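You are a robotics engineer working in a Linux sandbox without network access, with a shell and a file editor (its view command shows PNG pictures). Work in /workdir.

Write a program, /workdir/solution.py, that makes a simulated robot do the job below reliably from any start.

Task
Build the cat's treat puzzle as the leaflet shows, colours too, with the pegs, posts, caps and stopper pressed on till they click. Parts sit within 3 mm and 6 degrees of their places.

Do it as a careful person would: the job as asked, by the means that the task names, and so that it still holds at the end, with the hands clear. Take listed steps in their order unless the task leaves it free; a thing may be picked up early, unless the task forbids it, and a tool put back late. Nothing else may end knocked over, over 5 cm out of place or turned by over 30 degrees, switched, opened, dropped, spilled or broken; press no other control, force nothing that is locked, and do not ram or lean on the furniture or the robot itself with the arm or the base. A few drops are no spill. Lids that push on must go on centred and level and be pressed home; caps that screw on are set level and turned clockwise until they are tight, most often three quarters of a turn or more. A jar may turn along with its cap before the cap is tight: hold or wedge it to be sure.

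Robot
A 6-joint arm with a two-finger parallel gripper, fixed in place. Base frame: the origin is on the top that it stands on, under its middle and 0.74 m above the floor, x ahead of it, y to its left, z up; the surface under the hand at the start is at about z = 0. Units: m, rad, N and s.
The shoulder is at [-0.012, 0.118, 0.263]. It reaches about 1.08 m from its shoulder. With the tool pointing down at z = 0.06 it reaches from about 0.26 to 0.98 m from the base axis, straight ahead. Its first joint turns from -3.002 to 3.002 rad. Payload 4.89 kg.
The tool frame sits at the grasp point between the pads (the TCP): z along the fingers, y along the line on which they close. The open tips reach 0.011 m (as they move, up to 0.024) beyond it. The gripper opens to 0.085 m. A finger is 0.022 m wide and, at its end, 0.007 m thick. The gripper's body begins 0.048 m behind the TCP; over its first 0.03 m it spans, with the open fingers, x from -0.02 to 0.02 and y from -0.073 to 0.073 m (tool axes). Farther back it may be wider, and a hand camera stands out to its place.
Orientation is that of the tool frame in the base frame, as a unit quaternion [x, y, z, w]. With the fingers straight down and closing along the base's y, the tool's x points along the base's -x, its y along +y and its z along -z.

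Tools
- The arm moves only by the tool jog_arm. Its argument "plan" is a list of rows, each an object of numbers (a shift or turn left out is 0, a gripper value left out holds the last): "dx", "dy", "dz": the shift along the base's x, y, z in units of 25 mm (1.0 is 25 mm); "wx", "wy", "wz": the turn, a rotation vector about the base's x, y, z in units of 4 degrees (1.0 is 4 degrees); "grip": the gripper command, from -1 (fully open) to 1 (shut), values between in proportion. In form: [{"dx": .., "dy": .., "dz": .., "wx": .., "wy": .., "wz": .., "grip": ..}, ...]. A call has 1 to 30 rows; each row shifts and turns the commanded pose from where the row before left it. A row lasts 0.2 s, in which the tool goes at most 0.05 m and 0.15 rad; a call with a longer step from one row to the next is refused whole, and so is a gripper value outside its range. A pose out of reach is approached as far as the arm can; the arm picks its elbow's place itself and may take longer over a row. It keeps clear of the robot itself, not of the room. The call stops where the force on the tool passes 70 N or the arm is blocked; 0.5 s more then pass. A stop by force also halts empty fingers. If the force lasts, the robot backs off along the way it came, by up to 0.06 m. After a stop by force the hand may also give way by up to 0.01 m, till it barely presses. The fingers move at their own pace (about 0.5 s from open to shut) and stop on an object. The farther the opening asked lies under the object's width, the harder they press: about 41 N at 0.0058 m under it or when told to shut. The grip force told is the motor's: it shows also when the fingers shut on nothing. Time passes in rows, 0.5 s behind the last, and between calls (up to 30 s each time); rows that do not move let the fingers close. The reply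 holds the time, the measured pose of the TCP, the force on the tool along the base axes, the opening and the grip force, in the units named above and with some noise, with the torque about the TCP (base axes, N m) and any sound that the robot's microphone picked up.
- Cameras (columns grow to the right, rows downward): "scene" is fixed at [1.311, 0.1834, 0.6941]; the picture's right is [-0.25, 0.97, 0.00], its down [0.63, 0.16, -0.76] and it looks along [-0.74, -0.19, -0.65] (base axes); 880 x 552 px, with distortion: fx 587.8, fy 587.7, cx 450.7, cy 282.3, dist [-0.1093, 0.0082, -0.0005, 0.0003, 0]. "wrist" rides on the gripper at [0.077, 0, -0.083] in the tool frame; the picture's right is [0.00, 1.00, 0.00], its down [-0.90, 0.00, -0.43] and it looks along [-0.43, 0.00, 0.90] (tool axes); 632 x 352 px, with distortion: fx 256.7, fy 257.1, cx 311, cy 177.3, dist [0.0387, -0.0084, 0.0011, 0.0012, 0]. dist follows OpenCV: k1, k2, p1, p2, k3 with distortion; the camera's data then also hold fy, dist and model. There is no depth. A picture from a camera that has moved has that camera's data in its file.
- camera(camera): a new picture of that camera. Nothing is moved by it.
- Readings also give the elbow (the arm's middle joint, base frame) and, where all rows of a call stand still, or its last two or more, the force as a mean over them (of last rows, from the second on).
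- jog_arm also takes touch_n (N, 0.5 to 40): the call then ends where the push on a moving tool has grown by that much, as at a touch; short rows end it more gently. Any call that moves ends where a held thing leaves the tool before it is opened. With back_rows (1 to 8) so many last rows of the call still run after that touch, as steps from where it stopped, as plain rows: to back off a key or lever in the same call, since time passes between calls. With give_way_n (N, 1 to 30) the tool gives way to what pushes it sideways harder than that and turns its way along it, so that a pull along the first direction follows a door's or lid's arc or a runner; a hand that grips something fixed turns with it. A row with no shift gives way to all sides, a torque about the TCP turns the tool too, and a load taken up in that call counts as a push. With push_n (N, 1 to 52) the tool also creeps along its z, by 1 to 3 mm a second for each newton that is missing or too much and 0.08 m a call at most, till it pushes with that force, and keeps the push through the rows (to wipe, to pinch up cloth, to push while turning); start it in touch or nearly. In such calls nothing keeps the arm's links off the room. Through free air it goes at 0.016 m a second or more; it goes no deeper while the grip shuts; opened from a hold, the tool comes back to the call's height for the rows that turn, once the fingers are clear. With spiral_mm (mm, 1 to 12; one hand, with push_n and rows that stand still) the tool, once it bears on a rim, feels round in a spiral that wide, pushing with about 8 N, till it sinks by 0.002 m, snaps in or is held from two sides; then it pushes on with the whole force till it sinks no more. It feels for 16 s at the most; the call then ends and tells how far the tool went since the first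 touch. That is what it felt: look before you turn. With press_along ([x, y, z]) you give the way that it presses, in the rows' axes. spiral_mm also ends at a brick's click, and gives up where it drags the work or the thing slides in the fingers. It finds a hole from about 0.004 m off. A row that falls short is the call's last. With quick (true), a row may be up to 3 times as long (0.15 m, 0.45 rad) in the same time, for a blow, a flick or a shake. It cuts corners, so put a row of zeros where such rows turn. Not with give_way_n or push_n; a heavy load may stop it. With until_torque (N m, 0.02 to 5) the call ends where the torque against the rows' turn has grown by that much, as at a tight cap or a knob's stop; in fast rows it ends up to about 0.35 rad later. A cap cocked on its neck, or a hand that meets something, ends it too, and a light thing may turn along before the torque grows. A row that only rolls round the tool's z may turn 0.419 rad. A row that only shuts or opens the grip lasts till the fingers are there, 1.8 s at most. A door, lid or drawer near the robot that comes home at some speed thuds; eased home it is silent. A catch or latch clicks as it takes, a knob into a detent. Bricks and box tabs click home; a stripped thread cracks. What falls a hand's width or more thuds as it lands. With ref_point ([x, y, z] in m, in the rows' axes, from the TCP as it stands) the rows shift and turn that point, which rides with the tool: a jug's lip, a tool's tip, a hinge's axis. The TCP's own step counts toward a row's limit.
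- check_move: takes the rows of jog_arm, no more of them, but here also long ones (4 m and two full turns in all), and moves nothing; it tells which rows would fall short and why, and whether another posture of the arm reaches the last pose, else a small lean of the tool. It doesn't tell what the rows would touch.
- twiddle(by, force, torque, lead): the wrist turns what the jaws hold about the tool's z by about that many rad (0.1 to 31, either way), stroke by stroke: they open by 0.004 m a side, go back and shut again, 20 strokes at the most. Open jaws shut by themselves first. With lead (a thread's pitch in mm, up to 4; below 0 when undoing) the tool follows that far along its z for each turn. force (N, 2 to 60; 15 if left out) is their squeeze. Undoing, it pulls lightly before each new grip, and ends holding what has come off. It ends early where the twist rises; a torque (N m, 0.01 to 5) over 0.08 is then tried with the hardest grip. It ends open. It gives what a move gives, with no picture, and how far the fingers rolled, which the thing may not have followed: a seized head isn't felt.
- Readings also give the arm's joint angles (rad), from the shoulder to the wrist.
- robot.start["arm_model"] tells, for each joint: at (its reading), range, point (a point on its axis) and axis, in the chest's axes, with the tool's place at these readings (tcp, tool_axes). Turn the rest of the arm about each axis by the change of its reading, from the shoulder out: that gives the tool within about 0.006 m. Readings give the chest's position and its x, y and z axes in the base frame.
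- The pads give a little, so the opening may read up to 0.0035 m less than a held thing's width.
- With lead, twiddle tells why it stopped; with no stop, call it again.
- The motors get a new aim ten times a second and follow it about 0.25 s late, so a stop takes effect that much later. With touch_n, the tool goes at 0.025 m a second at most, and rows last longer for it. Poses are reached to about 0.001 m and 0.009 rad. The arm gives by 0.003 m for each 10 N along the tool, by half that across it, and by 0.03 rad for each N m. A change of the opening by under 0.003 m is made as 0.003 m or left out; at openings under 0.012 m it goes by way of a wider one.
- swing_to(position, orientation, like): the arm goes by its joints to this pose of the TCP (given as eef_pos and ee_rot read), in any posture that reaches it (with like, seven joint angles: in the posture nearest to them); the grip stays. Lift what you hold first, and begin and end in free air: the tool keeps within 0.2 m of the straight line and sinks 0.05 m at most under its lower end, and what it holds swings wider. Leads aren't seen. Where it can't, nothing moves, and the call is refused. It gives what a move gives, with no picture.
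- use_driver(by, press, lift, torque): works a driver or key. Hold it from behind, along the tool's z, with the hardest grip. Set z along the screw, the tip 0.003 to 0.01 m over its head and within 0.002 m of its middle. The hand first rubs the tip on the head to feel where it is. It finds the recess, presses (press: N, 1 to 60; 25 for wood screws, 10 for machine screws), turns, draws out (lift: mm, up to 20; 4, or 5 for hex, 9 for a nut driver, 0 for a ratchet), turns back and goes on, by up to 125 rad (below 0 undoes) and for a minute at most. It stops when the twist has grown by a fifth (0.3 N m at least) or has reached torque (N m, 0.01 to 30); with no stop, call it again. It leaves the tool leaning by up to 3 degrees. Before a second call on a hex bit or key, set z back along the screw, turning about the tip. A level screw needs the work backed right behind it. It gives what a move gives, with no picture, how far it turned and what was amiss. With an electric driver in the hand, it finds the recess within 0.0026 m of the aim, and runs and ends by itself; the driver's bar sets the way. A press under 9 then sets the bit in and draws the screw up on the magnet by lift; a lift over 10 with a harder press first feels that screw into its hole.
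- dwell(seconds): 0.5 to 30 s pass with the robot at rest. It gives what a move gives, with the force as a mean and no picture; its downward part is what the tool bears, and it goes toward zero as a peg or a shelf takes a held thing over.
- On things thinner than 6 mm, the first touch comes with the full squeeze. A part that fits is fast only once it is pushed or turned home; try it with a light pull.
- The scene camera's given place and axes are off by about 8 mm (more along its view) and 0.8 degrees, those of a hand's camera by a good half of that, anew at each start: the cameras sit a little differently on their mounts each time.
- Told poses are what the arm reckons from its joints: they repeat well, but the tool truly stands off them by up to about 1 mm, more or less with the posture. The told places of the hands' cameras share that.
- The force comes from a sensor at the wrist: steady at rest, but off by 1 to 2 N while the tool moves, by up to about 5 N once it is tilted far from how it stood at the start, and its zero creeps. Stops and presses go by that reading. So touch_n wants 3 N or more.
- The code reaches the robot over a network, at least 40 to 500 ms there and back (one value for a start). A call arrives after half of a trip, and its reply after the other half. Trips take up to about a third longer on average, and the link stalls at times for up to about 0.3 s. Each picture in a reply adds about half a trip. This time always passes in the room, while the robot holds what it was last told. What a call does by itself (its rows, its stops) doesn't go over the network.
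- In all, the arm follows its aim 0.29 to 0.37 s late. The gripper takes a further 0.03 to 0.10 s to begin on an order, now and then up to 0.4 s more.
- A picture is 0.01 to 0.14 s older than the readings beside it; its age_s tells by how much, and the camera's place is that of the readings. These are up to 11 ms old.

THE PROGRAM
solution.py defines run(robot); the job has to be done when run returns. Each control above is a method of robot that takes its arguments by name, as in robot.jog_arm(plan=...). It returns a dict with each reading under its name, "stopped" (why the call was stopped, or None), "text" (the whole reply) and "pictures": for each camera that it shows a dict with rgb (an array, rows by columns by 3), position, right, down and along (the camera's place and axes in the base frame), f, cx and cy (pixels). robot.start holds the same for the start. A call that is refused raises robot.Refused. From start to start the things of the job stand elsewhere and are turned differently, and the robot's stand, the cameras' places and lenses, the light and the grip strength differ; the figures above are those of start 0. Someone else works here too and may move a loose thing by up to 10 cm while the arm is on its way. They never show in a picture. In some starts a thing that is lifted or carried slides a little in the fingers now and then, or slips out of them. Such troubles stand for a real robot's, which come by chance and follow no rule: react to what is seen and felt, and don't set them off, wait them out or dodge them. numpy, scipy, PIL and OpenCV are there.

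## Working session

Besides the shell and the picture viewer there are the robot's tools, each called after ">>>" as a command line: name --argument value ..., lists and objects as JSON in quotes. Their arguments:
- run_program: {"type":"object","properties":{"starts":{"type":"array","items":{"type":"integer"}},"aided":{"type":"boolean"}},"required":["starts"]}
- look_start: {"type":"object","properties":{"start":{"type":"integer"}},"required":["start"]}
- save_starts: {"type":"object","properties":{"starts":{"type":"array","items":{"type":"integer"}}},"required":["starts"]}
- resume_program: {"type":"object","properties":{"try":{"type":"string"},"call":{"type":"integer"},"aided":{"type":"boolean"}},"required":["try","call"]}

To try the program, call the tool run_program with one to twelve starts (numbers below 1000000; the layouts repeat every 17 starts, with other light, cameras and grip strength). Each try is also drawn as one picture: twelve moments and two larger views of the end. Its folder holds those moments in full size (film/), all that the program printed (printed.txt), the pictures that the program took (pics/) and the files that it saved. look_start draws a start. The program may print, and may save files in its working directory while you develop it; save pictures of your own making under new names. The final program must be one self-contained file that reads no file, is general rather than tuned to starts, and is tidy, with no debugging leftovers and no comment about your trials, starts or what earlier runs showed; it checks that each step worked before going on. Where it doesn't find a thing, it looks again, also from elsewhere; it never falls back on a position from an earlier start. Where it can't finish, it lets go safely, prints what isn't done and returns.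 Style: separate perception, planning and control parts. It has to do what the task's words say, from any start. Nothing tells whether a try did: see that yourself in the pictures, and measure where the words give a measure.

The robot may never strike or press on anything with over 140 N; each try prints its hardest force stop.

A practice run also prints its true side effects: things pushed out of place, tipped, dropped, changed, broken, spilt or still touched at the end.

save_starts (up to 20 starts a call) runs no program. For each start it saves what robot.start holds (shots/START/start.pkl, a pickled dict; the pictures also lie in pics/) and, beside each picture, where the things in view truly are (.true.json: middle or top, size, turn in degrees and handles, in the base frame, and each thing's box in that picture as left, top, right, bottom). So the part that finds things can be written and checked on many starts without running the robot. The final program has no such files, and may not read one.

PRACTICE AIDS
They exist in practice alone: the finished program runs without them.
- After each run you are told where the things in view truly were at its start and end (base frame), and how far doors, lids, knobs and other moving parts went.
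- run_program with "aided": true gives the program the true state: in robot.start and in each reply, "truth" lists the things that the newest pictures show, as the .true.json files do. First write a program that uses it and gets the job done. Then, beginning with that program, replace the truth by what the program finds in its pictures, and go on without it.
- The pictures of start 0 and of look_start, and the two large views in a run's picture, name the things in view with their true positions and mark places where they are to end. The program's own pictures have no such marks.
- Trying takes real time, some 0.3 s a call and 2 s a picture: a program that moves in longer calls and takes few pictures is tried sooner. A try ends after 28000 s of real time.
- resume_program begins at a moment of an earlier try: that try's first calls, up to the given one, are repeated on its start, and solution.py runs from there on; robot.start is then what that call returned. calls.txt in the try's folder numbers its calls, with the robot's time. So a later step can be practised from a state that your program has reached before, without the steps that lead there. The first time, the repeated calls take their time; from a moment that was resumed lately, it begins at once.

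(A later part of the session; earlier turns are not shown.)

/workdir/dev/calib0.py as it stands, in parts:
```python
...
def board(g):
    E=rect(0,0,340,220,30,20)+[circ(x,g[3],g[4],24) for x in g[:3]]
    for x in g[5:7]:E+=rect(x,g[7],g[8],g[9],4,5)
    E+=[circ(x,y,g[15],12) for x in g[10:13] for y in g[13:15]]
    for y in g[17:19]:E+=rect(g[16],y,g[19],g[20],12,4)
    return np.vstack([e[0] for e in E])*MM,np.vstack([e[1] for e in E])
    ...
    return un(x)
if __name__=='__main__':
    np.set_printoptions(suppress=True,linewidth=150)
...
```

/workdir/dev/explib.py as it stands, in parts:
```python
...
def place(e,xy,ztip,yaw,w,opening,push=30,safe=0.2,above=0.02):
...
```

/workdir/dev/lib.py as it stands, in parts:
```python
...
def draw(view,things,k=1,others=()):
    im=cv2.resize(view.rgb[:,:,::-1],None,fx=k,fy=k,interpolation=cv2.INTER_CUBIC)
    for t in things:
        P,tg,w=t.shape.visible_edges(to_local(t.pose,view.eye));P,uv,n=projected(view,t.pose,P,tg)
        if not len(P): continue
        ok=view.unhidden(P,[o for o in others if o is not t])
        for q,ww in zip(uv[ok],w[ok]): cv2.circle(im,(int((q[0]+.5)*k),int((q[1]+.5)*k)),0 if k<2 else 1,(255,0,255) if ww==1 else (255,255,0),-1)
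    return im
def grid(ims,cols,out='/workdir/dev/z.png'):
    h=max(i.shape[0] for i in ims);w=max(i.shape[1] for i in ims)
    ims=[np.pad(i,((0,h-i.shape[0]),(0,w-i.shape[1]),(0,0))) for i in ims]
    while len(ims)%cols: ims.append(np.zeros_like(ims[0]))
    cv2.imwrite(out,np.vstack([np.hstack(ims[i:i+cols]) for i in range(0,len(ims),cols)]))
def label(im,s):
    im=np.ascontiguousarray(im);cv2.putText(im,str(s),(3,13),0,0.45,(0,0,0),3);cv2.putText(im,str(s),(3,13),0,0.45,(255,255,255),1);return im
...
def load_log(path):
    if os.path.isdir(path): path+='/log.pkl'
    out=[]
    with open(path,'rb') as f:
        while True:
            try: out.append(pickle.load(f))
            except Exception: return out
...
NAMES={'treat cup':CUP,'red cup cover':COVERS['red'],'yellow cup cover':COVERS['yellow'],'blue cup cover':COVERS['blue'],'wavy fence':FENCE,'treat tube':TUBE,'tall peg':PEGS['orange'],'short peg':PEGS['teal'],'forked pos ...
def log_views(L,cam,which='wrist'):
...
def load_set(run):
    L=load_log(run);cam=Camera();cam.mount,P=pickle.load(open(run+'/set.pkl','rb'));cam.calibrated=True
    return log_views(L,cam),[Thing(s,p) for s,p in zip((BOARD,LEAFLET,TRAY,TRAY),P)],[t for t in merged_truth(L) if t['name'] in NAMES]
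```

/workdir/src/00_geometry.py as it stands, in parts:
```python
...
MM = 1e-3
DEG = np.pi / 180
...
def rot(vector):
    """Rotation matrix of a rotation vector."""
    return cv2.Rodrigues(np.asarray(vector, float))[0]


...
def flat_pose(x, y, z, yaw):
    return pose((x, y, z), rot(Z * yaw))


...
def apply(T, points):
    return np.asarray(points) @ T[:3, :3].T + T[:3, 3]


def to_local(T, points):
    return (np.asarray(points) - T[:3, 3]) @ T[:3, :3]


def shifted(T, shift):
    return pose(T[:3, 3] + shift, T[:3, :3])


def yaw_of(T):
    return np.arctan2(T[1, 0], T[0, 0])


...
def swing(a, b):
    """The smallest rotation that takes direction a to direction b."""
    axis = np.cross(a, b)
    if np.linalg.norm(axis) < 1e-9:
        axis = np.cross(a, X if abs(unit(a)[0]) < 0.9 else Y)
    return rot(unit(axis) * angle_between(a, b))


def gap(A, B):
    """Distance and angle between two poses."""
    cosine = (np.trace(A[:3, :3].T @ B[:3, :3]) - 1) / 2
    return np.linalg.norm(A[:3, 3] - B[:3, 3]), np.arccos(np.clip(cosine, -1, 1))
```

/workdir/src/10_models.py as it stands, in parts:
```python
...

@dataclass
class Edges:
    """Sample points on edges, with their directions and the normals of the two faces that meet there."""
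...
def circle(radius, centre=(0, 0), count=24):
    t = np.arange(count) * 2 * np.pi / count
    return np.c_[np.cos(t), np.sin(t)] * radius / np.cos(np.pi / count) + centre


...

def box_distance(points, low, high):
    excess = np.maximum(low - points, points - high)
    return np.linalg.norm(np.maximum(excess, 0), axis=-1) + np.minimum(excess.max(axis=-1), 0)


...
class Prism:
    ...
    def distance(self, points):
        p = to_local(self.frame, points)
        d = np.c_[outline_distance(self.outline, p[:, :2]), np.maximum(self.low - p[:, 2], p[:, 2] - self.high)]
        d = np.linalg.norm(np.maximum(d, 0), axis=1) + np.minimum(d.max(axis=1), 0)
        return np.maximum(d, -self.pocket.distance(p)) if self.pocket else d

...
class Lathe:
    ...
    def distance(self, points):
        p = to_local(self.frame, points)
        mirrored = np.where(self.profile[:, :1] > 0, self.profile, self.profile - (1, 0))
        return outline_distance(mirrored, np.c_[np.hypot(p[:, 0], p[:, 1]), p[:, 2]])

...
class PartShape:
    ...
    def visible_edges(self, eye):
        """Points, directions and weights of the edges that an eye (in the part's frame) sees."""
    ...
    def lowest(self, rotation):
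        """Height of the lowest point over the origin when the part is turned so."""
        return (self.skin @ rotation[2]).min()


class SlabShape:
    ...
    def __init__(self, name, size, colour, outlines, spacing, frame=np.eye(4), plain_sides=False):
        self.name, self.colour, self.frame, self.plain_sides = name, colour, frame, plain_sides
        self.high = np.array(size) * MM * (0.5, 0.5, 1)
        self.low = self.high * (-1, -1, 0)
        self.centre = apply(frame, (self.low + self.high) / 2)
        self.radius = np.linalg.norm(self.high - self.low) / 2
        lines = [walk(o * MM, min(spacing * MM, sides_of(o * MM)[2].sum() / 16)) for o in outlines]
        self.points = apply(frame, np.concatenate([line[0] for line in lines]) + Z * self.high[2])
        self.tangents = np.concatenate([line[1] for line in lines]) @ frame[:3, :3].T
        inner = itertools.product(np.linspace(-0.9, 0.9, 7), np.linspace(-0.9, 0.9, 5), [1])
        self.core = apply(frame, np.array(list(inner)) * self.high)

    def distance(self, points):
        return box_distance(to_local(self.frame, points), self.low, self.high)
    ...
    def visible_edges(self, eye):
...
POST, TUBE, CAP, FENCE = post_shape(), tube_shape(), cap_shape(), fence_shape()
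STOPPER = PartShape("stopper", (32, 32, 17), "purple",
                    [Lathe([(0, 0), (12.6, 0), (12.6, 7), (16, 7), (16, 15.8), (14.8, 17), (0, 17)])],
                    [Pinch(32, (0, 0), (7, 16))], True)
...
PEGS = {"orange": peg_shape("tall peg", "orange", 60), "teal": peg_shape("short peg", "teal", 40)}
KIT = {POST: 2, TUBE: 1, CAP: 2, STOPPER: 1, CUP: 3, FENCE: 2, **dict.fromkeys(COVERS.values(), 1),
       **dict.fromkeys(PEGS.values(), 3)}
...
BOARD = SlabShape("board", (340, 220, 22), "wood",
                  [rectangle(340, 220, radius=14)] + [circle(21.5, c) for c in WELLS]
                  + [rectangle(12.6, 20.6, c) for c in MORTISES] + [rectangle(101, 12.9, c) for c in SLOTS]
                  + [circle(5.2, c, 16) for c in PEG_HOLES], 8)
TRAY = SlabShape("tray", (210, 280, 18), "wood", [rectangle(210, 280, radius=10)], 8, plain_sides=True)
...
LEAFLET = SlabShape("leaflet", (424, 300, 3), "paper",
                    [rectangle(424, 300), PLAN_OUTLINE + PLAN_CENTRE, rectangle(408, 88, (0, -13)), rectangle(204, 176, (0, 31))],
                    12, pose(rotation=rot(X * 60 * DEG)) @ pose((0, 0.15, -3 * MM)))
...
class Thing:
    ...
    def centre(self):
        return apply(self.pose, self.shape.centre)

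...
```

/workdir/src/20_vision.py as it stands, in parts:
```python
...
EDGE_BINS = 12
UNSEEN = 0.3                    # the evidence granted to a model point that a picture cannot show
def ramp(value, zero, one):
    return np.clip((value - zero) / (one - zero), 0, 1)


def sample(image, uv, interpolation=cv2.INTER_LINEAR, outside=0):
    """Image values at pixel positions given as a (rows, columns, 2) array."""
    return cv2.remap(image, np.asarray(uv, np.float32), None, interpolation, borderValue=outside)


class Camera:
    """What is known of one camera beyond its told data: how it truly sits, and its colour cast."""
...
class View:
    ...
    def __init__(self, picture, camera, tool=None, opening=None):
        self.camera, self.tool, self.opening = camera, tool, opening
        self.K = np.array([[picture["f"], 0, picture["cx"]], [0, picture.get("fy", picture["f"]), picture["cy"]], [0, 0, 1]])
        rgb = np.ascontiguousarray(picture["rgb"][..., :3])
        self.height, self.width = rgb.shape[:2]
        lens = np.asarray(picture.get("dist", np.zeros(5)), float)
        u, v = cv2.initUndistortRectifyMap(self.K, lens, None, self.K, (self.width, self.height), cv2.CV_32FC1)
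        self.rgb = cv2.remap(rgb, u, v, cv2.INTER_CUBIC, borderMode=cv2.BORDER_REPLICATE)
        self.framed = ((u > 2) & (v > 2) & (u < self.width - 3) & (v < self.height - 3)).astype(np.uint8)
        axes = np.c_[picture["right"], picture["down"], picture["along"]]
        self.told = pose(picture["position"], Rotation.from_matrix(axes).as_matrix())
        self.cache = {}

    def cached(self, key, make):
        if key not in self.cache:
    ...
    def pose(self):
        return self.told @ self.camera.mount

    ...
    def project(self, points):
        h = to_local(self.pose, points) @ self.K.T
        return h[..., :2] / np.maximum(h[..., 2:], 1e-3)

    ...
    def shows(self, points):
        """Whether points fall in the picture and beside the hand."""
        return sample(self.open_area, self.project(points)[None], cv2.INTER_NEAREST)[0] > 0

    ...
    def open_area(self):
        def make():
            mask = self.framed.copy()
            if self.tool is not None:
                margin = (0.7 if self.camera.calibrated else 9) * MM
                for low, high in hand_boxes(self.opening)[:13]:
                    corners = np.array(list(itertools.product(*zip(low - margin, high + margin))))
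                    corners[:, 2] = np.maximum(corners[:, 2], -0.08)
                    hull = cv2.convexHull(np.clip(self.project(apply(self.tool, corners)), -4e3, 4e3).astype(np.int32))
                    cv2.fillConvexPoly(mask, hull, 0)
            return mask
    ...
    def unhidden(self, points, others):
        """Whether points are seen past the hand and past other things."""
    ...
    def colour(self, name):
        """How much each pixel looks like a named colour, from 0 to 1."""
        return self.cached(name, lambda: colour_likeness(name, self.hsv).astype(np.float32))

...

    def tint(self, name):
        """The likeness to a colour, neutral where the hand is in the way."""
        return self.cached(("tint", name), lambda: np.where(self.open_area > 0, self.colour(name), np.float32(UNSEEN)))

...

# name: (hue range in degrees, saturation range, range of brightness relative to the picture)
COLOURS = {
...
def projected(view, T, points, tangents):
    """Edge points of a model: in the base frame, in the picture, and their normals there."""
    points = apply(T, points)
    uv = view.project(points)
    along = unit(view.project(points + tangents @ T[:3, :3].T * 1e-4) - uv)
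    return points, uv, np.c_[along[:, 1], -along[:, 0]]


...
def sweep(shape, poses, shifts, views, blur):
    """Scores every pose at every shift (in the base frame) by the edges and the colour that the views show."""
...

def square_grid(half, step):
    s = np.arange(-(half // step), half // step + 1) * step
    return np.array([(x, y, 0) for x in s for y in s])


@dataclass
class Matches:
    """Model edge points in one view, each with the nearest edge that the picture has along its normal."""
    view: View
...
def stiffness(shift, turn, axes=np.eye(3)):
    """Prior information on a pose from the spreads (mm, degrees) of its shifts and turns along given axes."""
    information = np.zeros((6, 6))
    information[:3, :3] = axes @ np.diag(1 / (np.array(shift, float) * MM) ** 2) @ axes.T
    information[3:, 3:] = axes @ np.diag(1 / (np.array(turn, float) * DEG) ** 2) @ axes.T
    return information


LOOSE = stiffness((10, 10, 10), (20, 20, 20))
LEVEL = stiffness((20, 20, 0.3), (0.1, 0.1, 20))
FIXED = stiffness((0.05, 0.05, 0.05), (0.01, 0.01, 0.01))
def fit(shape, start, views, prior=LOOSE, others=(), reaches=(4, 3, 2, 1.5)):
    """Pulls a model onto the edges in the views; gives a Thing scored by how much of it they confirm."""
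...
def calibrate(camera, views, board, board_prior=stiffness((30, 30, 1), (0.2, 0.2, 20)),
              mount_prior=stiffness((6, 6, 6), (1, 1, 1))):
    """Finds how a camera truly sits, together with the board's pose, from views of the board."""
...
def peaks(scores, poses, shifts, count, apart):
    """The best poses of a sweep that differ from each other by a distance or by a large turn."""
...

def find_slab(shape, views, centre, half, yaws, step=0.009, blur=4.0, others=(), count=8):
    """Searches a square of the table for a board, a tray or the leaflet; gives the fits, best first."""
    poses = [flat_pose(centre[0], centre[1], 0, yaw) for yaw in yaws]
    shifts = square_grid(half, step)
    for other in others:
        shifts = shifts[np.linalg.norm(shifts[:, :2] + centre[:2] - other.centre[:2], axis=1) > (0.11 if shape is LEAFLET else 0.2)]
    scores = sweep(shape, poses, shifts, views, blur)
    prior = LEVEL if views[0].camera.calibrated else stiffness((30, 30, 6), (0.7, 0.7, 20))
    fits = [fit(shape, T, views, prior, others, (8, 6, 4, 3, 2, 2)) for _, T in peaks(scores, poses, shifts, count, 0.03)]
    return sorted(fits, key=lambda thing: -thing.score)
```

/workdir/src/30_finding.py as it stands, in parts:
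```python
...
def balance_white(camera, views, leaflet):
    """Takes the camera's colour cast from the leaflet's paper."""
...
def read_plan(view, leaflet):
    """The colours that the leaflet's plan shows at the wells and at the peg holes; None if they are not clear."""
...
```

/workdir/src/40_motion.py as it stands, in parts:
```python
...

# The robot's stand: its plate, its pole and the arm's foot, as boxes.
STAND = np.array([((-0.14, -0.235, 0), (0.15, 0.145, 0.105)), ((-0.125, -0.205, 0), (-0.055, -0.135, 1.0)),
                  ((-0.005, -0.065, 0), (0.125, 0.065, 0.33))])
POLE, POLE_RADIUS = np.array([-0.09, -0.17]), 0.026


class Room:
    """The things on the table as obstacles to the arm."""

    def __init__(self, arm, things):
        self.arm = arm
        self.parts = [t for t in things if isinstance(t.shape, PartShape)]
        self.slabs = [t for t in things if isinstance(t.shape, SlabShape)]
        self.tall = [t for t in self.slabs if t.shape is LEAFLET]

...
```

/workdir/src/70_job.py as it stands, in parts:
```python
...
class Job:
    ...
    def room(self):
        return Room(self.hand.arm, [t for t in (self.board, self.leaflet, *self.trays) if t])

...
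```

```bash
cd /workdir; python - <<'E'
p='/workdir/src/20_vision.py';s=open(p).read()
a=s.index("def find_slab")
s=s[:a]+'''def find_slab(shape, views, centre, half, yaws=np.arange(0, 360, 4) * DEG, others=(), count=10):
    """Searches a square of the table for the board, a tray or the leaflet; gives the fits, best first."""
    poses = [flat_pose(centre[0], centre[1], 0, yaw) for yaw in yaws]
    shifts = square_grid(half, 0.009)
    for other in others:
        shifts = shifts[np.linalg.norm(shifts[:, :2] + centre[:2] - other.centre[:2], axis=1) > (0.11 if shape is LEAFLET else 0.19)]
    prior = LEVEL if views[0].camera.calibrated else stiffness((30, 30, 6), (0.7, 0.7, 20))
    fits = []
    for _, rough in peaks(sweep(shape, poses, shifts, views, 5.0), poses, shifts, count, 0.03):
        turned, near = [rough @ flat_pose(0, 0, 0, turn * DEG) for turn in range(-5, 6)], square_grid(0.024, 0.003)
        _, T = peaks(sweep(shape, turned, near, views, 2.0), turned, near, 1, 0)[0]
        fits.append(fit(shape, T, views, prior, others, (5, 4, 3, 2, 2)))
    return sorted(fits, key=lambda thing: -thing.score)
'''
open(p,'w').write(s)
E
cat > dev/a.py <<'E'
exec(open('/workdir/dev/lib.py').read())
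for run in sorted(glob.glob('runs/012_*'))+['runs/009_start5']:
    V,S,T=load_set(run);B=S[0];t0=time.time()
    sc=log_views(load_log(run),Camera(),'scene');b0=find_slab(BOARD,sc[:1],np.array((.35,0)),.8)[0]
    B0=fit(BOARD,find_slab(BOARD,V[:4],B.centre,.06)[0].pose,V[:4],LEVEL)
    c=calibrate(sc[1].camera,sc[1:2],B0.pose,FIXED,stiffness((12,12,20),(1.2,1.2,1.2)))
    G=find_slab(LEAFLET,V[:4],B.centre,.45,others=[B]);H=find_slab(LEAFLET,sc[1:2],B.centre,.45,others=[B])
    F=find_slab(LEAFLET,V[:4]+sc[1:2],B.centre,.45,others=[B]);leaf=F[0]
    balance_white(V[0].camera,V,leaf)
    slabs=[B,leaf]
    for _ in range(2): slabs.append(find_slab(TRAY,V[:4],B.centre,.5,np.arange(0,180,4)*DEG,slabs)[0])
    print(run,'%.2f %.0f %.2f'%(b0.score,gap(b0.pose,B0.pose)[0]*1e3,c.score),np.array([G[0].score,H[0].score]),np.array([f.score for f in F[:3]]),np.array([s.score for s in slabs[2:]]),[(to_local(B.pose,s.pose[:3,3])*1e3).round().tolist() for s in slabs[1:]],[(lambda r:r and ''.join(c[0] for c in r[0]+r[1]))(read_plan(V[k],leaf)) for k in (6,7)],'%.1f'%(time.time()-t0))
    pickle.dump((V[0].camera.mount,[s.pose for s in slabs]),open(run+'/set.pkl','wb'))
E
OMP_NUM_THREADS=1 python dev/a.py
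```

```text
runs/012_start0 0.89 6 0.89 [0.75 0.61] [0.69 0.69 0.  ] [0.89 0.86] [[34.0, 217.0, 2.0], [-323.0, 16.0, -0.0], [308.0, 5.0, 0.0]] [None, 'rybototot'] 16.5
runs/012_start1 0.92 12 0.92 [0.74 0.67] [0.7  0.55 0.39] [0.86 0.87] [[102.0, 185.0, 2.0], [-302.0, 17.0, 1.0], [326.0, -9.0, 1.0]] [None, 'rybototot'] 14.3
runs/012_start10 0.88 14 0.89 [0.68 0.63] [0.67 0.67 0.49] [0.87 0.84] [[87.0, 182.0, 2.0], [337.0, -4.0, -0.0], [-312.0, 17.0, 1.0]] [None, 'rybototot'] 12.5
runs/012_start12 0.89 18 0.90 [0.71 0.72] [0.69 0.55 0.52] [0.89 0.84] [[12.0, 197.0, 3.0], [-322.0, -23.0, 0.0], [342.0, -25.0, 0.0]] [None, 'rybototot'] 15.3
runs/012_start13 0.92 19 0.91 [0.74 0.66] [0.71 0.36 0.35] [0.91 0.75] [[84.0, 181.0, 2.0], [-308.0, 8.0, 0.0], [327.0, 4.0, 0.0]] [None, 'rybototot'] 12.8
runs/012_start15 0.88 3 0.88 [0.2  0.58] [0.59 0.39 0.22] [0.87 0.82] [[120.0, 194.0, 3.0], [331.0, -13.0, 0.0], [-313.0, 7.0, 1.0]] [None, 'rybototot'] 13.6
runs/012_start16 0.88 15 0.88 [0.55 0.63] [0.56 0.56 0.43] [0.87 0.81] [[-63.0, -219.0, 2.0], [-322.0, 47.0, 0.0], [299.0, -54.0, 1.0]] ['rybototot', None] 14.8
runs/012_start2 0.84 4 0.83 [0.59 0.61] [0.57 0.47 0.43] [0.86 0.85] [[77.0, 154.0, 2.0], [302.0, -75.0, 1.0], [-313.0, -56.0, 1.0]] [None, 'rybototot'] 13.5
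runs/012_start4 0.91 7 0.91 [0.72 0.59] [0.67 0.67 0.67] [0.92 0.88] [[21.0, 179.0, 3.0], [-319.0, -20.0, 1.0], [312.0, -59.0, 0.0]] [None, 'rybototot'] 15.6
runs/012_start6 0.89 28 0.34 [0.3  0.53] [0.27 0.25 0.24] [0.81 0.4 ] [[186.0, -147.0, -0.0], [-334.0, 1.0, 1.0], [294.0, 79.0, 0.0]] [None, None] 14.6
runs/012_start7 0.91 18 0.91 [0.27 0.65] [0.59 0.27 0.25] [0.85 0.84] [[92.0, 210.0, 2.0], [328.0, 4.0, -0.0], [-297.0, -3.0, 1.0]] [None, 'rybototot'] 14.3
runs/012_start9 0.91 13 0.48 [0.74 0.46] [0.61 0.61 0.5 ] [0.9  0.86] [[92.0, 169.0, 3.0], [-309.0, -35.0, 1.0], [304.0, -54.0, 1.0]] [None, 'rybototot'] 14.7
runs/009_start5 0.91 24 0.46 [0.75 0.51] [0.62 0.62 0.52] [0.91 0.83] [[-37.0, 237.0, 2.0], [315.0, 41.0, 1.0], [-318.0, 14.0, 1.0]] [None, 'rybototot'] 15.5
```

```bash
cd /workdir; cat >> src/30_finding.py <<'E'


TILE, STEP = 0.08, 0.004
SURE, LIKELY, LOST = 0.55, 0.36, 0.3        # scores at which a part is taken at once, taken at all, given up
SUNK = {POST: 14 * MM, FENCE: 12 * MM, STOPPER: 7 * MM, **dict.fromkeys(PEGS.values(), 12 * MM)}   # in a tray's holes


@functools.lru_cache(maxsize=None)
def attitudes(shape, stage):
    """Poses of a part with its middle over the origin and its lowest point at z = 0: upright, lying or any other."""
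    tilts = ((0,), (90, 180), (25, 50, 70, 135) if shape.is_round else (25, 55, 135))[stage]
    rolls = (0,) if shape.is_round or stage == 0 else (0, 90) if stage == 1 else (0, 45, 90, 135)
    count = 2 * int(np.ceil(np.pi * shape.radius / 0.008))
    poses = []
    for tilt, roll in itertools.product(tilts, rolls):
        for k in range(count if tilt % 180 else 0 if roll else 1 if shape.is_round else count // 2):
            R = rot(Z * 2 * np.pi * k / count) @ rot(Y * tilt * DEG) @ rot(Z * roll * DEG)
            poses.append(pose(np.r_[-(R @ shape.centre)[:2], -shape.lowest(R)], R))
    return poses


def overlap(a, b):
    """Whether two parts take up the same room."""
    if np.linalg.norm(a.centre - b.centre) > a.shape.radius + b.shape.radius:
        return False
    return any((one.distance(apply(other.pose, other.shape.skin)) < -1.2 * MM).mean() > 0.06 for one, other in ((a, b), (b, a))) \
        or np.linalg.norm(a.centre - b.centre) < 0.012


def views_of(point, views, count=5):
    """The nearest views that show a point."""
    showing = [v for v in views if v.shows(point[None])[0]]
    return sorted(showing, key=lambda v: np.linalg.norm(v.eye - point))[:count]


class Table:
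    """What is known to be on the table."""

    def __init__(self):
        self.board = self.leaflet = None
        self.trays, self.loose = [], []
        self.seated = {}                    # place -> the part's pose on the board

    @property
    def slabs(self):
        return [t for t in (self.board, self.leaflet, *self.trays) if t]

    @property
    def parts(self):
        return self.loose + [Thing(place.shape, self.board.pose @ T) for place, T in self.seated.items()]

    def besides(self, part):
        """What may hide a part."""
        return [t for t in self.parts + self.slabs if t is not part]

    def missing(self, shape):
        return KIT[shape] - sum(t.shape is shape for t in self.parts)

    def ground(self, points):
        """Height of the table, tray or board under each point."""
        height = np.zeros(len(points))
        for slab in (self.board, *self.trays):
            inside = (np.abs(to_local(slab.pose, points)[:, :2]) < slab.shape.high[:2]).all(axis=1)
            height[inside] = slab.pose[2, 3] + slab.shape.high[2]
        return height

    def refined(self, shape, T, views, others, reaches=(6, 4, 3, 2, 1.5)):
        """A part fitted to the views; one that stands upright is set exactly so."""
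        part = fit(shape, T, views, LOOSE, others, reaches)
        if part.tilt < 6 * DEG:
            level = pose(rotation=swing(part.pose[:3, 2], Z) @ part.pose[:3, :3])
            level[:3, 3] = part.centre - shape.centre
            upright = fit(shape, level, views, stiffness((10, 10, 3), (0.05, 0.05, 20)), others, (2, 1.5))
            if upright.score > part.score - 0.04:
                part = upright
        return part

    def rests(self, part):
        """Whether a part is borne by something, or stands in a hole."""
        skin = apply(part.pose, part.shape.skin)
        above = (skin[:, 2] - self.ground(skin)).min()
        borne = above < 4 * MM or any(t.distance(skin).min() < 3 * MM for t in self.parts if t is not part)
        return borne and skin[:, 2].min() > -4 * MM and (self.leaflet.distance(skin) > -2 * MM).all()

    def _guesses(self, shape, stage, views, tiles):
        guesses = []
        for tile in tiles:
            near = views_of(tile + 0.03 * Z, views, 4)
            if len(near) < 2:
                continue
            shifts = square_grid(TILE / 2, STEP)
            shifts[:, 2] = self.ground(shifts + tile)
            if shape.colour:
                tint = np.max([np.mean([sample(v.tint(shape.colour), v.project(shifts + tile + h * Z)[None])[0] for v in near], axis=0)
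                               for h in (0.005, 0.015, 0.03)], axis=0)
                side = round(np.sqrt(len(shifts)))
                shifts = shifts[ndimage.maximum_filter(tint.reshape(side, side), 5).ravel() > 0.4]
            drops = ((0, SUNK.get(shape, 0)), (0,), (0, 9 * MM, 18 * MM))[stage]
            shifts = np.unique(np.concatenate([shifts - drop * Z for drop in drops]), axis=0)
            shifts = shifts[shifts[:, 2] > -2 * MM]
            if len(shifts):
                poses = [shifted(T, tile) for T in attitudes(shape, stage)]
                guesses += peaks(sweep(shape, poses, shifts, near, 2.5), poses, shifts, 2 + 2 * stage, 0.012)
        return sorted(guesses, key=lambda guess: -guess[0])

    def search(self, views, tiles, shapes=tuple(KIT)):
        """Looks for the missing parts of some kinds in squares of the table: upright first, then in any pose."""
        candidates = []
        for stage, least in ((0, SURE), (1, SURE), (2, LIKELY)):
            for shape in (s for s in shapes if self.missing(s) > 0):
                parts = self.parts
                guesses = (T for _, T in self._guesses(shape, stage, views, tiles)
                           if not any(overlap(Thing(shape, T), t) for t in parts))
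                for T in itertools.islice(guesses, 3 * self.missing(shape) + 3 + 4 * stage):
                    candidates.append(self.refined(shape, T, views_of(apply(T, shape.centre), views), self.besides(None)))
            for part in sorted(candidates, key=lambda t: -t.evidence):
                if part.score > least and self.missing(part.shape) > 0 and self.rests(part) \
                        and not any(overlap(part, t) for t in self.parts):
                    self.loose.append(part)
            self.debug = candidates


def tiles_near(centres, reach):
    """The middles of the squares that come within a reach of any of some points."""
    middle = np.round(np.mean(centres, axis=0) / TILE) * TILE * (1, 1, 0)
    tiles = square_grid(np.ptp(centres, axis=0).max() + reach + 2 * TILE, TILE) + middle
    return tiles[np.linalg.norm(tiles[:, None, :2] - np.array(centres)[:, :2], axis=2).min(axis=1) < reach + TILE / 2]
E
cat > dev/t_find.py <<'E'
exec(open('/workdir/dev/lib.py').read())
def table_of(run):
    V,S,T=load_set(run);tb=Table();tb.board,tb.leaflet=S[:2]
    balance_white(V[0].camera,V,S[1])
    if run.endswith('012_start2'): V=V[4:]
    tb.trays=[find_slab(TRAY,views_of(t.centre,V,6),t.centre,.02,yaw_of(t.pose)+np.arange(-4,5,4)*DEG,count=3)[0] for t in S[2:]]
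    return V,tb,T
def report(tb,T):
    out=[];used=set()
    for t in T:
        sh=NAMES[t['name']];c=[p for p in tb.loose if p.shape is sh]
        p=min(c,key=lambda p:np.linalg.norm(p.centre-t['centre'])) if c else None
        e=np.linalg.norm(p.centre-t['centre'])*1e3 if p else 999
        if e<15: used.add(id(p))
        out.append((e,f"{sh.name}:{e:.1f}mm/{abs(p.tilt/DEG-t['tilt']):.0f}d/{p.score:.2f}" if e<15 else f"MISS {sh.name} t{t['tilt']}"))
    print('   median err %.1f'%np.median([e for e,_ in out]),' '.join(s for e,s in sorted(out)[::-1][:4]),'| min score',min((round(p.score,2),p.shape.name) for p in tb.loose if id(p) in used))
    print('   other',' '.join(f"{p.shape.name}:{p.score:.2f},t{p.tilt/DEG:.0f},z{apply(p.pose,p.shape.skin)[:,2].min()*1e3:.0f}" for p in tb.loose if id(p) not in used),'missing',[s.name for s in KIT if tb.missing(s)>0])
if __name__=='__main__':
  ims=[]
  for run in sys.argv[1:]:
    V,tb,T=table_of(run);t0=time.time()
    tiles=tiles_near([apply(s.pose,(x,y,0)) for s in [tb.board]+tb.trays for x in (-.07,.07) for y in (-.08,.08)],.15)
    tb.search(V,tiles);print(run,len(tiles),'%.1fs'%(time.time()-t0));report(tb,T)
    pickle.dump([(p.shape.name,p.pose) for p in tb.loose],open(run+'/found.pkl','wb'))
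    for t in tb.trays: ims+=[label(draw(v,tb.loose,1,tb.loose),run[-7:]) for v in views_of(t.centre,V,1)]
  grid(ims,2)
E
export OMP_NUM_THREADS=1; python dev/t_find.py runs/012_start{13,15,4}
```

```text
runs/012_start13 95 39.0s
   median err 1.2 MISS cup t32 tube:2.3mm/0d/0.61 fence:1.7mm/0d/0.91 fence:1.7mm/0d/0.85 | min score (0.61, 'tube')
   other post:0.75,t0,z3 post:0.70,t0,z3 cap:0.78,t0,z17 stopper:0.86,t0,z11 cup:0.57,t83,z-2 cap:0.53,t62,z-3 missing []
runs/012_start15 96 101.9s
   median err 0.9 fence:1.7mm/0d/0.81 fence:1.5mm/0d/0.88 tube:1.5mm/0d/0.53 blue cover:1.3mm/0d/0.69 | min score (0.53, 'tube')
   other post:0.72,t0,z2 post:0.69,t0,z2 stopper:0.76,t0,z10 cap:0.76,t0,z15 cap:0.55,t76,z1 missing []
runs/012_start4 95 15.8s
   median err 1.4 fence:2.0mm/0d/0.82 fence:1.6mm/0d/0.89 short peg:1.6mm/0d/0.68 red cover:1.5mm/0d/0.75 | min score (0.6, 'tube')
   other post:0.73,t0,z2 post:0.74,t0,z2 cap:0.81,t0,z16 cap:0.81,t0,z17 stopper:0.88,t0,z10 missing []
```

View /workdir/dev/z.png

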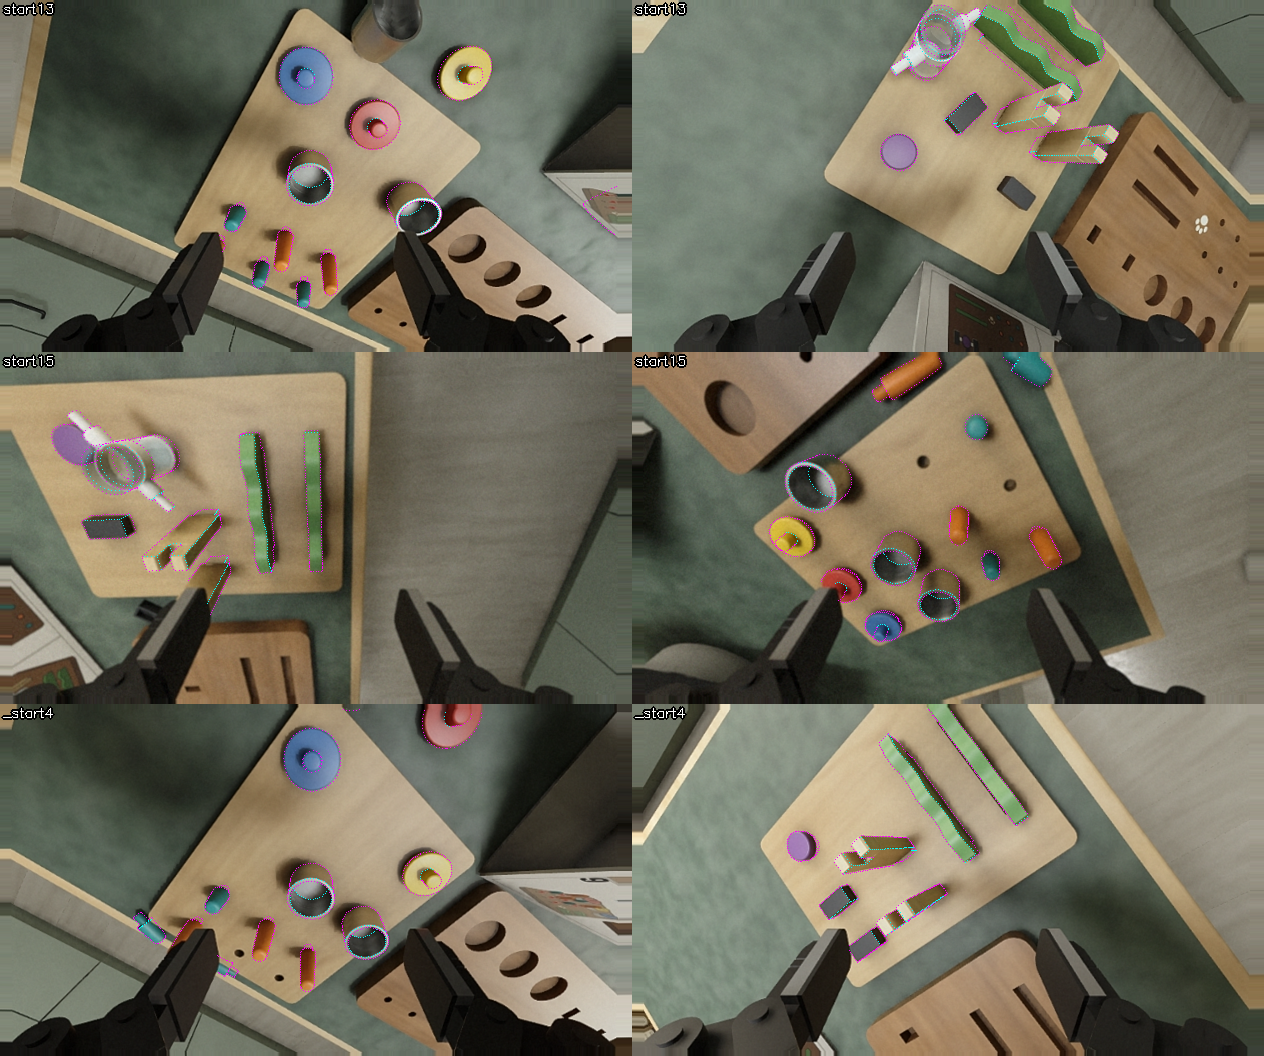

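```bash
cd /workdir; python - <<'E'
p='/workdir/src/20_vision.py';s=open(p).read()
a=s.index("    def tint(self");b=s.index("# name: (hue range")
s=s[:a]+'''    def disregard(self, bodies, lines):
        """Takes what known things cover (sets of points) and the lines that they draw (poses of slabs) out of searches."""
        self.explained = np.zeros((2, self.height, self.width), np.uint8)
        for points in bodies:
            points = points[to_local(self.pose, points)[:, 2] > 0.02]
            if len(points) > 2:
                cv2.fillConvexPoly(self.explained[0], cv2.convexHull(np.clip(self.project(points), -4e3, 4e3).astype(np.int32)), 1)
        self.explained[0] = cv2.dilate(self.explained[0], np.ones((5, 5), np.uint8))
        for slab in lines:
            points, tangents, _ = slab.shape.visible_edges(to_local(slab.pose, self.eye))
            ends = apply(slab.pose, points[:, None] + tangents[:, None] * [[-4 * MM], [4 * MM]])
            ends = ends[to_local(self.pose, ends)[..., 2].min(axis=1) > 0.02]
            cv2.polylines(self.explained[1], list(np.round(self.project(ends)).astype(np.int32)), False, 1, 3)
        self.cache = {key: value for key, value in self.cache.items() if not isinstance(key, tuple)}

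    @property
    def searched(self):
        return (self.open_area > 0) & (self.explained[0] == 0)

    def tint(self, name):
        """The likeness to a colour, neutral where something else is in the way."""
        return self.cached(("tint", name), lambda: np.where(self.searched, self.colour(name), np.float32(UNSEEN)))

    def _edges(self):
        """The direction of the colour gradient, and the pixels on faint and on strong edges that are not explained."""
        def make():
            lab = cv2.GaussianBlur(self.lab, (0, 0), 0.7)
            gx, gy = (cv2.Sobel(lab, cv2.CV_32F, a, 1 - a) / 8 for a in (1, 0))
            xx, yy, xy = (gx * gx).sum(axis=2), (gy * gy).sum(axis=2), (gx * gy).sum(axis=2)
            angle = 0.5 * np.arctan2(2 * xy, xx - yy)
            strength = np.sqrt(xx + yy) / (lab[..., 0] + 20) * 1e4
            dx, dy = ((strength * f(angle)).astype(np.int16) for f in (np.cos, np.sin))
            return angle, [cv2.Canny(dx, dy, t * 0.6, t, L2gradient=True) > 0 for t in (170, 450)]
        angle, levels = self.cached("edges", make)
        return angle, [level & self.searched & (self.explained[1] == 0) for level in levels]

    def edge_maps(self, blur):
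        """For each edge direction, how near each pixel is to such an edge; the maps are stacked downward."""
        def make():
            (angle, levels), maps = self._edges(), []
            falling = (np.exp(-(np.arange(256) / 8 / blur) ** 2 / 2) * 127).astype(np.uint8)
            for k in range(EDGE_BINS):
                alike = np.cos(2 * (angle - k * np.pi / EDGE_BINS)) > np.cos(2 * 15 * DEG)
                near = [cv2.distanceTransform((~(level & alike)).astype(np.uint8), cv2.DIST_L2, 3) for level in levels]
                evidence = sum(cv2.LUT(cv2.convertScaleAbs(d, alpha=8), falling) for d in near)
                maps.append(np.where(self.searched, evidence, np.uint8(UNSEEN * 255)))
            return np.vstack(maps)
        return self.cached(("maps", blur), make)

    @property
    def activity(self):
        """Whether edges of differing directions that nothing explains are near each pixel."""
        def make():
            angle, levels = self._edges()
            total, a, b = (cv2.blur((levels[0] * f).astype(np.float32), (41, 41)) for f in (1, np.cos(2 * angle), np.sin(2 * angle)))
            return np.where(self.searched, ramp((total - np.hypot(a, b)) * 41 ** 2, 5, 25), UNSEEN).astype(np.float32)
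        return self.cached(("activity",), make)


'''+s[b:]
s=s.replace('''        self.cache = {}

    def cached''','''        self.explained = np.zeros((2, self.height, self.width), np.uint8)
        self.cache = {}

    def cached''')
open(p,'w').write(s)
p='/workdir/src/30_finding.py';s=open(p).read()
a=s.index("            if shape.colour:\n                tint = np.max");b=s.index("            drops = ")
s=s[:a]+'''            pixels = [v.project(shifts + tile + np.array([0.005, 0.015, 0.03])[:, None, None] * Z) for v in near]
            keep = np.mean([sample(v.activity, uv) for v, uv in zip(near, pixels)], axis=0).max(axis=0) > 0.5
            if shape.colour:
                tint = np.mean([sample(v.tint(shape.colour), uv) for v, uv in zip(near, pixels)], axis=0).max(axis=0)
                keep &= ndimage.maximum_filter(tint.reshape(round(np.sqrt(len(tint))), -1), 5).ravel() > 0.4
            shifts = shifts[keep]
'''+s[b:]
s=s.replace('''            for shape in (s for s in shapes if self.missing(s) > 0):
                parts = self.parts
''','''            wanted, parts = [s for s in shapes if self.missing(s) > 0], self.parts
            bodies = [apply(t.pose, t.shape.skin) for t in parts] + [apply(self.leaflet.pose, LEAFLET.surface)]
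            for view in views if wanted else ():
                view.disregard(bodies + [corners(*box) for box in STAND], [self.board, *self.trays])
            for shape in wanted:
''')
open(p,'w').write(s)
p='/workdir/src/10_models.py';s=open(p).read()
s=s.replace('''        self.core = apply(frame, np.array(list(inner)) * self.high)
''','''        self.core = apply(frame, np.array(list(inner)) * self.high)
        self.surface = apply(frame, square_grid(1, 0.25) * self.high + Z * self.high[2])
''')
s=s.replace('''def box_distance(''','''def corners(low, high):
    return np.array(list(itertools.product(*zip(low, high))))


def box_distance(''')
s+='''

# The robot's stand: its plate, its pole and the arm's foot, as boxes.
STAND = np.array([((-0.14, -0.235, 0), (0.15, 0.145, 0.105)), ((-0.125, -0.205, 0), (-0.055, -0.135, 1.0)),
                  ((-0.005, -0.065, 0), (0.125, 0.065, 0.33))])
POLE, POLE_RADIUS = np.array([-0.09, -0.17]), 0.026
'''
open(p,'w').write(s)
p='/workdir/src/40_motion.py';s=open(p).read()
a=s.index("# The robot's stand");b=s.index("class Room")
s=s[:a]+s[b:]
open(p,'w').write(s)
p='/workdir/src/20_vision.py';s=open(p).read()
a=s.index("def square_grid");b=s.index("@dataclass\nclass Matches")
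s=s[:a]+s[b:]
s=s.replace('''                    corners = np.array(list(itertools.product(*zip(low - margin, high + margin))))
                    corners[:, 2] = np.maximum(corners[:, 2], -0.08)
                    hull = cv2.convexHull(np.clip(self.project(apply(self.tool, corners)), -4e3, 4e3).astype(np.int32))
''','''                    points = np.maximum(corners(low - margin, high + margin), (-1, -1, -0.08))
                    hull = cv2.convexHull(np.clip(self.project(apply(self.tool, points)), -4e3, 4e3).astype(np.int32))
''')
open(p,'w').write(s)
p='/workdir/src/00_geometry.py';s=open(p).read()
s+='''

def square_grid(half, step):
    """Points in a square of the plane z = 0 around the origin."""
    count = int(half / step + 1e-6)
    s = np.arange(-count, count + 1) * step
    return np.c_[np.repeat(s, len(s)), np.tile(s, len(s)), np.zeros(len(s) ** 2)]
'''
open(p,'w').write(s)
p='/workdir/dev/t_find.py';s=open(p).read()
s=s.replace("""    for t in tb.trays: ims+=[label(draw(v,tb.loose,1,tb.loose),run[-7:]) for v in views_of(t.centre,V,1)]
  grid(ims,2)""","""    for p in tb.loose:
        if p.score<.58 or (p.tilt>.1 and 'peg' not in p.shape.name): ims+=crops(p,V,tb.besides(p),f'{run[-7:]} {p.shape.name} {p.score:.2f} t{p.tilt/DEG:.0f}')
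  if ims: grid(ims,8,'/workdir/dev/z%s.png'%os.environ.get('TAG',''))""")
open(p,'w').write(s)
E
cat >> dev/lib.py <<'E'
def crops(p,V,others=(),text='',n=4,size=200,dots=True):
    out=[]
    for v in views_of(p.centre,V,n):
        c=v.project(p.centre);h=max(p.shape.radius*1.4,.03)*v.K[0,0]/to_local(v.pose,p.centre)[2];k=size/2/h
        M=np.array([[k,0,size/2-k*c[0]],[0,k,size/2-k*c[1]]]);im=cv2.warpAffine(v.rgb[:,:,::-1].copy(),M,(size,size),flags=cv2.INTER_CUBIC)
        P,tg,w=p.shape.visible_edges(to_local(p.pose,v.eye));P,uv,_=projected(v,p.pose,P,tg);ok=v.unhidden(P,others)
        for q,ww in zip(uv[ok]@M[:,:2].T+M[:,2],w[ok]):
            if dots: cv2.circle(im,(int(round(q[0])),int(round(q[1]))),1,(255,0,255) if ww==1 else (255,255,0),-1)
        out.append(im)
    out+=[np.zeros((size,size,3),np.uint8)]*(n-len(out));out[0]=label(out[0],text);return out
E
export OMP_NUM_THREADS=1; (TAG=1 python dev/t_find.py runs/012_start{13,15,4,16} > /tmp/o1 2>&1 &  TAG=2 python dev/t_find.py runs/012_start{2,6,7} runs/009_start5 > /tmp/o2 2>&1; wait); cat /tmp/o1 /tmp/o2
```

```text
runs/012_start13 95 20.3s
   median err 1.2 cup:2.4mm/121d/0.58 tube:2.3mm/0d/0.61 fence:1.7mm/0d/0.91 fence:1.7mm/0d/0.85 | min score (0.58, 'cup')
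   other post:0.75,t0,z3 post:0.70,t0,z3 cap:0.78,t0,z17 cap:0.74,t0,z18 stopper:0.86,t0,z11 missing []
runs/012_start15 96 92.5s
   median err 0.9 fence:1.7mm/0d/0.81 fence:1.5mm/0d/0.88 tube:1.5mm/0d/0.53 blue cover:1.3mm/0d/0.69 | min score (0.53, 'tube')
   other post:0.72,t0,z2 post:0.69,t0,z2 stopper:0.76,t0,z10 cap:0.76,t0,z15 cap:0.57,t0,z-4 missing []
runs/012_start4 95 14.9s
   median err 1.4 fence:2.0mm/0d/0.82 fence:1.6mm/0d/0.89 short peg:1.6mm/0d/0.68 red cover:1.5mm/0d/0.75 | min score (0.6, 'tube')
   other post:0.73,t0,z2 post:0.74,t0,z2 cap:0.81,t0,z16 cap:0.81,t0,z17 stopper:0.88,t0,z10 missing []
runs/012_start16 96 49.9s
   median err 0.9 cup:4.3mm/174d/0.58 fence:1.7mm/0d/0.87 fence:1.6mm/0d/0.85 tube:1.5mm/0d/0.48 | min score (0.48, 'tube')
   other post:0.65,t0,z2 post:0.63,t0,z2 stopper:0.77,t0,z10 cap:0.73,t0,z16 cap:0.73,t0,z16 missing []
runs/012_start2 94 49.1s
   median err 1.4 cup:3.8mm/0d/0.57 blue cover:1.9mm/0d/0.69 short peg:1.7mm/4d/0.69 fence:1.7mm/0d/0.78 | min score (0.54, 'tube')
   other post:0.71,t0,z2 post:0.67,t0,z2 cap:0.71,t0,z17 stopper:0.83,t0,z11 cap:0.69,t0,z17 missing []
runs/012_start6 96 56.1s
   median err 1.0 MISS fence t0 tube:1.5mm/0d/0.46 fence:1.4mm/0d/0.57 cup:1.3mm/0d/0.68 | min score (0.46, 'tube')
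   other post:0.70,t0,z3 post:0.74,t0,z3 cap:0.66,t0,z17 cap:0.66,t0,z18 stopper:0.81,t0,z10 missing ['fence']
runs/012_start7 93 64.7s
   median err 0.9 cup:3.2mm/0d/0.52 cup:2.7mm/0d/0.55 fence:1.2mm/0d/0.83 short peg:1.1mm/0d/0.84 | min score (0.52, 'cup')
   other post:0.63,t0,z3 post:0.65,t0,z3 stopper:0.86,t2,z10 cap:0.67,t0,z17 cap:0.74,t0,z16 missing []
runs/009_start5 92 64.3s
   median err 1.1 MISS fence t0 tall peg:2.1mm/1d/0.85 fence:2.0mm/0d/0.89 tube:1.7mm/0d/0.69 | min score (0.69, 'tube')
   other post:0.72,t0,z9 cap:0.69,t0,z17 post:0.52,t90,z-1 fence:0.42,t0,z5 cap:0.39,t17,z-3 missing ['stopper']
```

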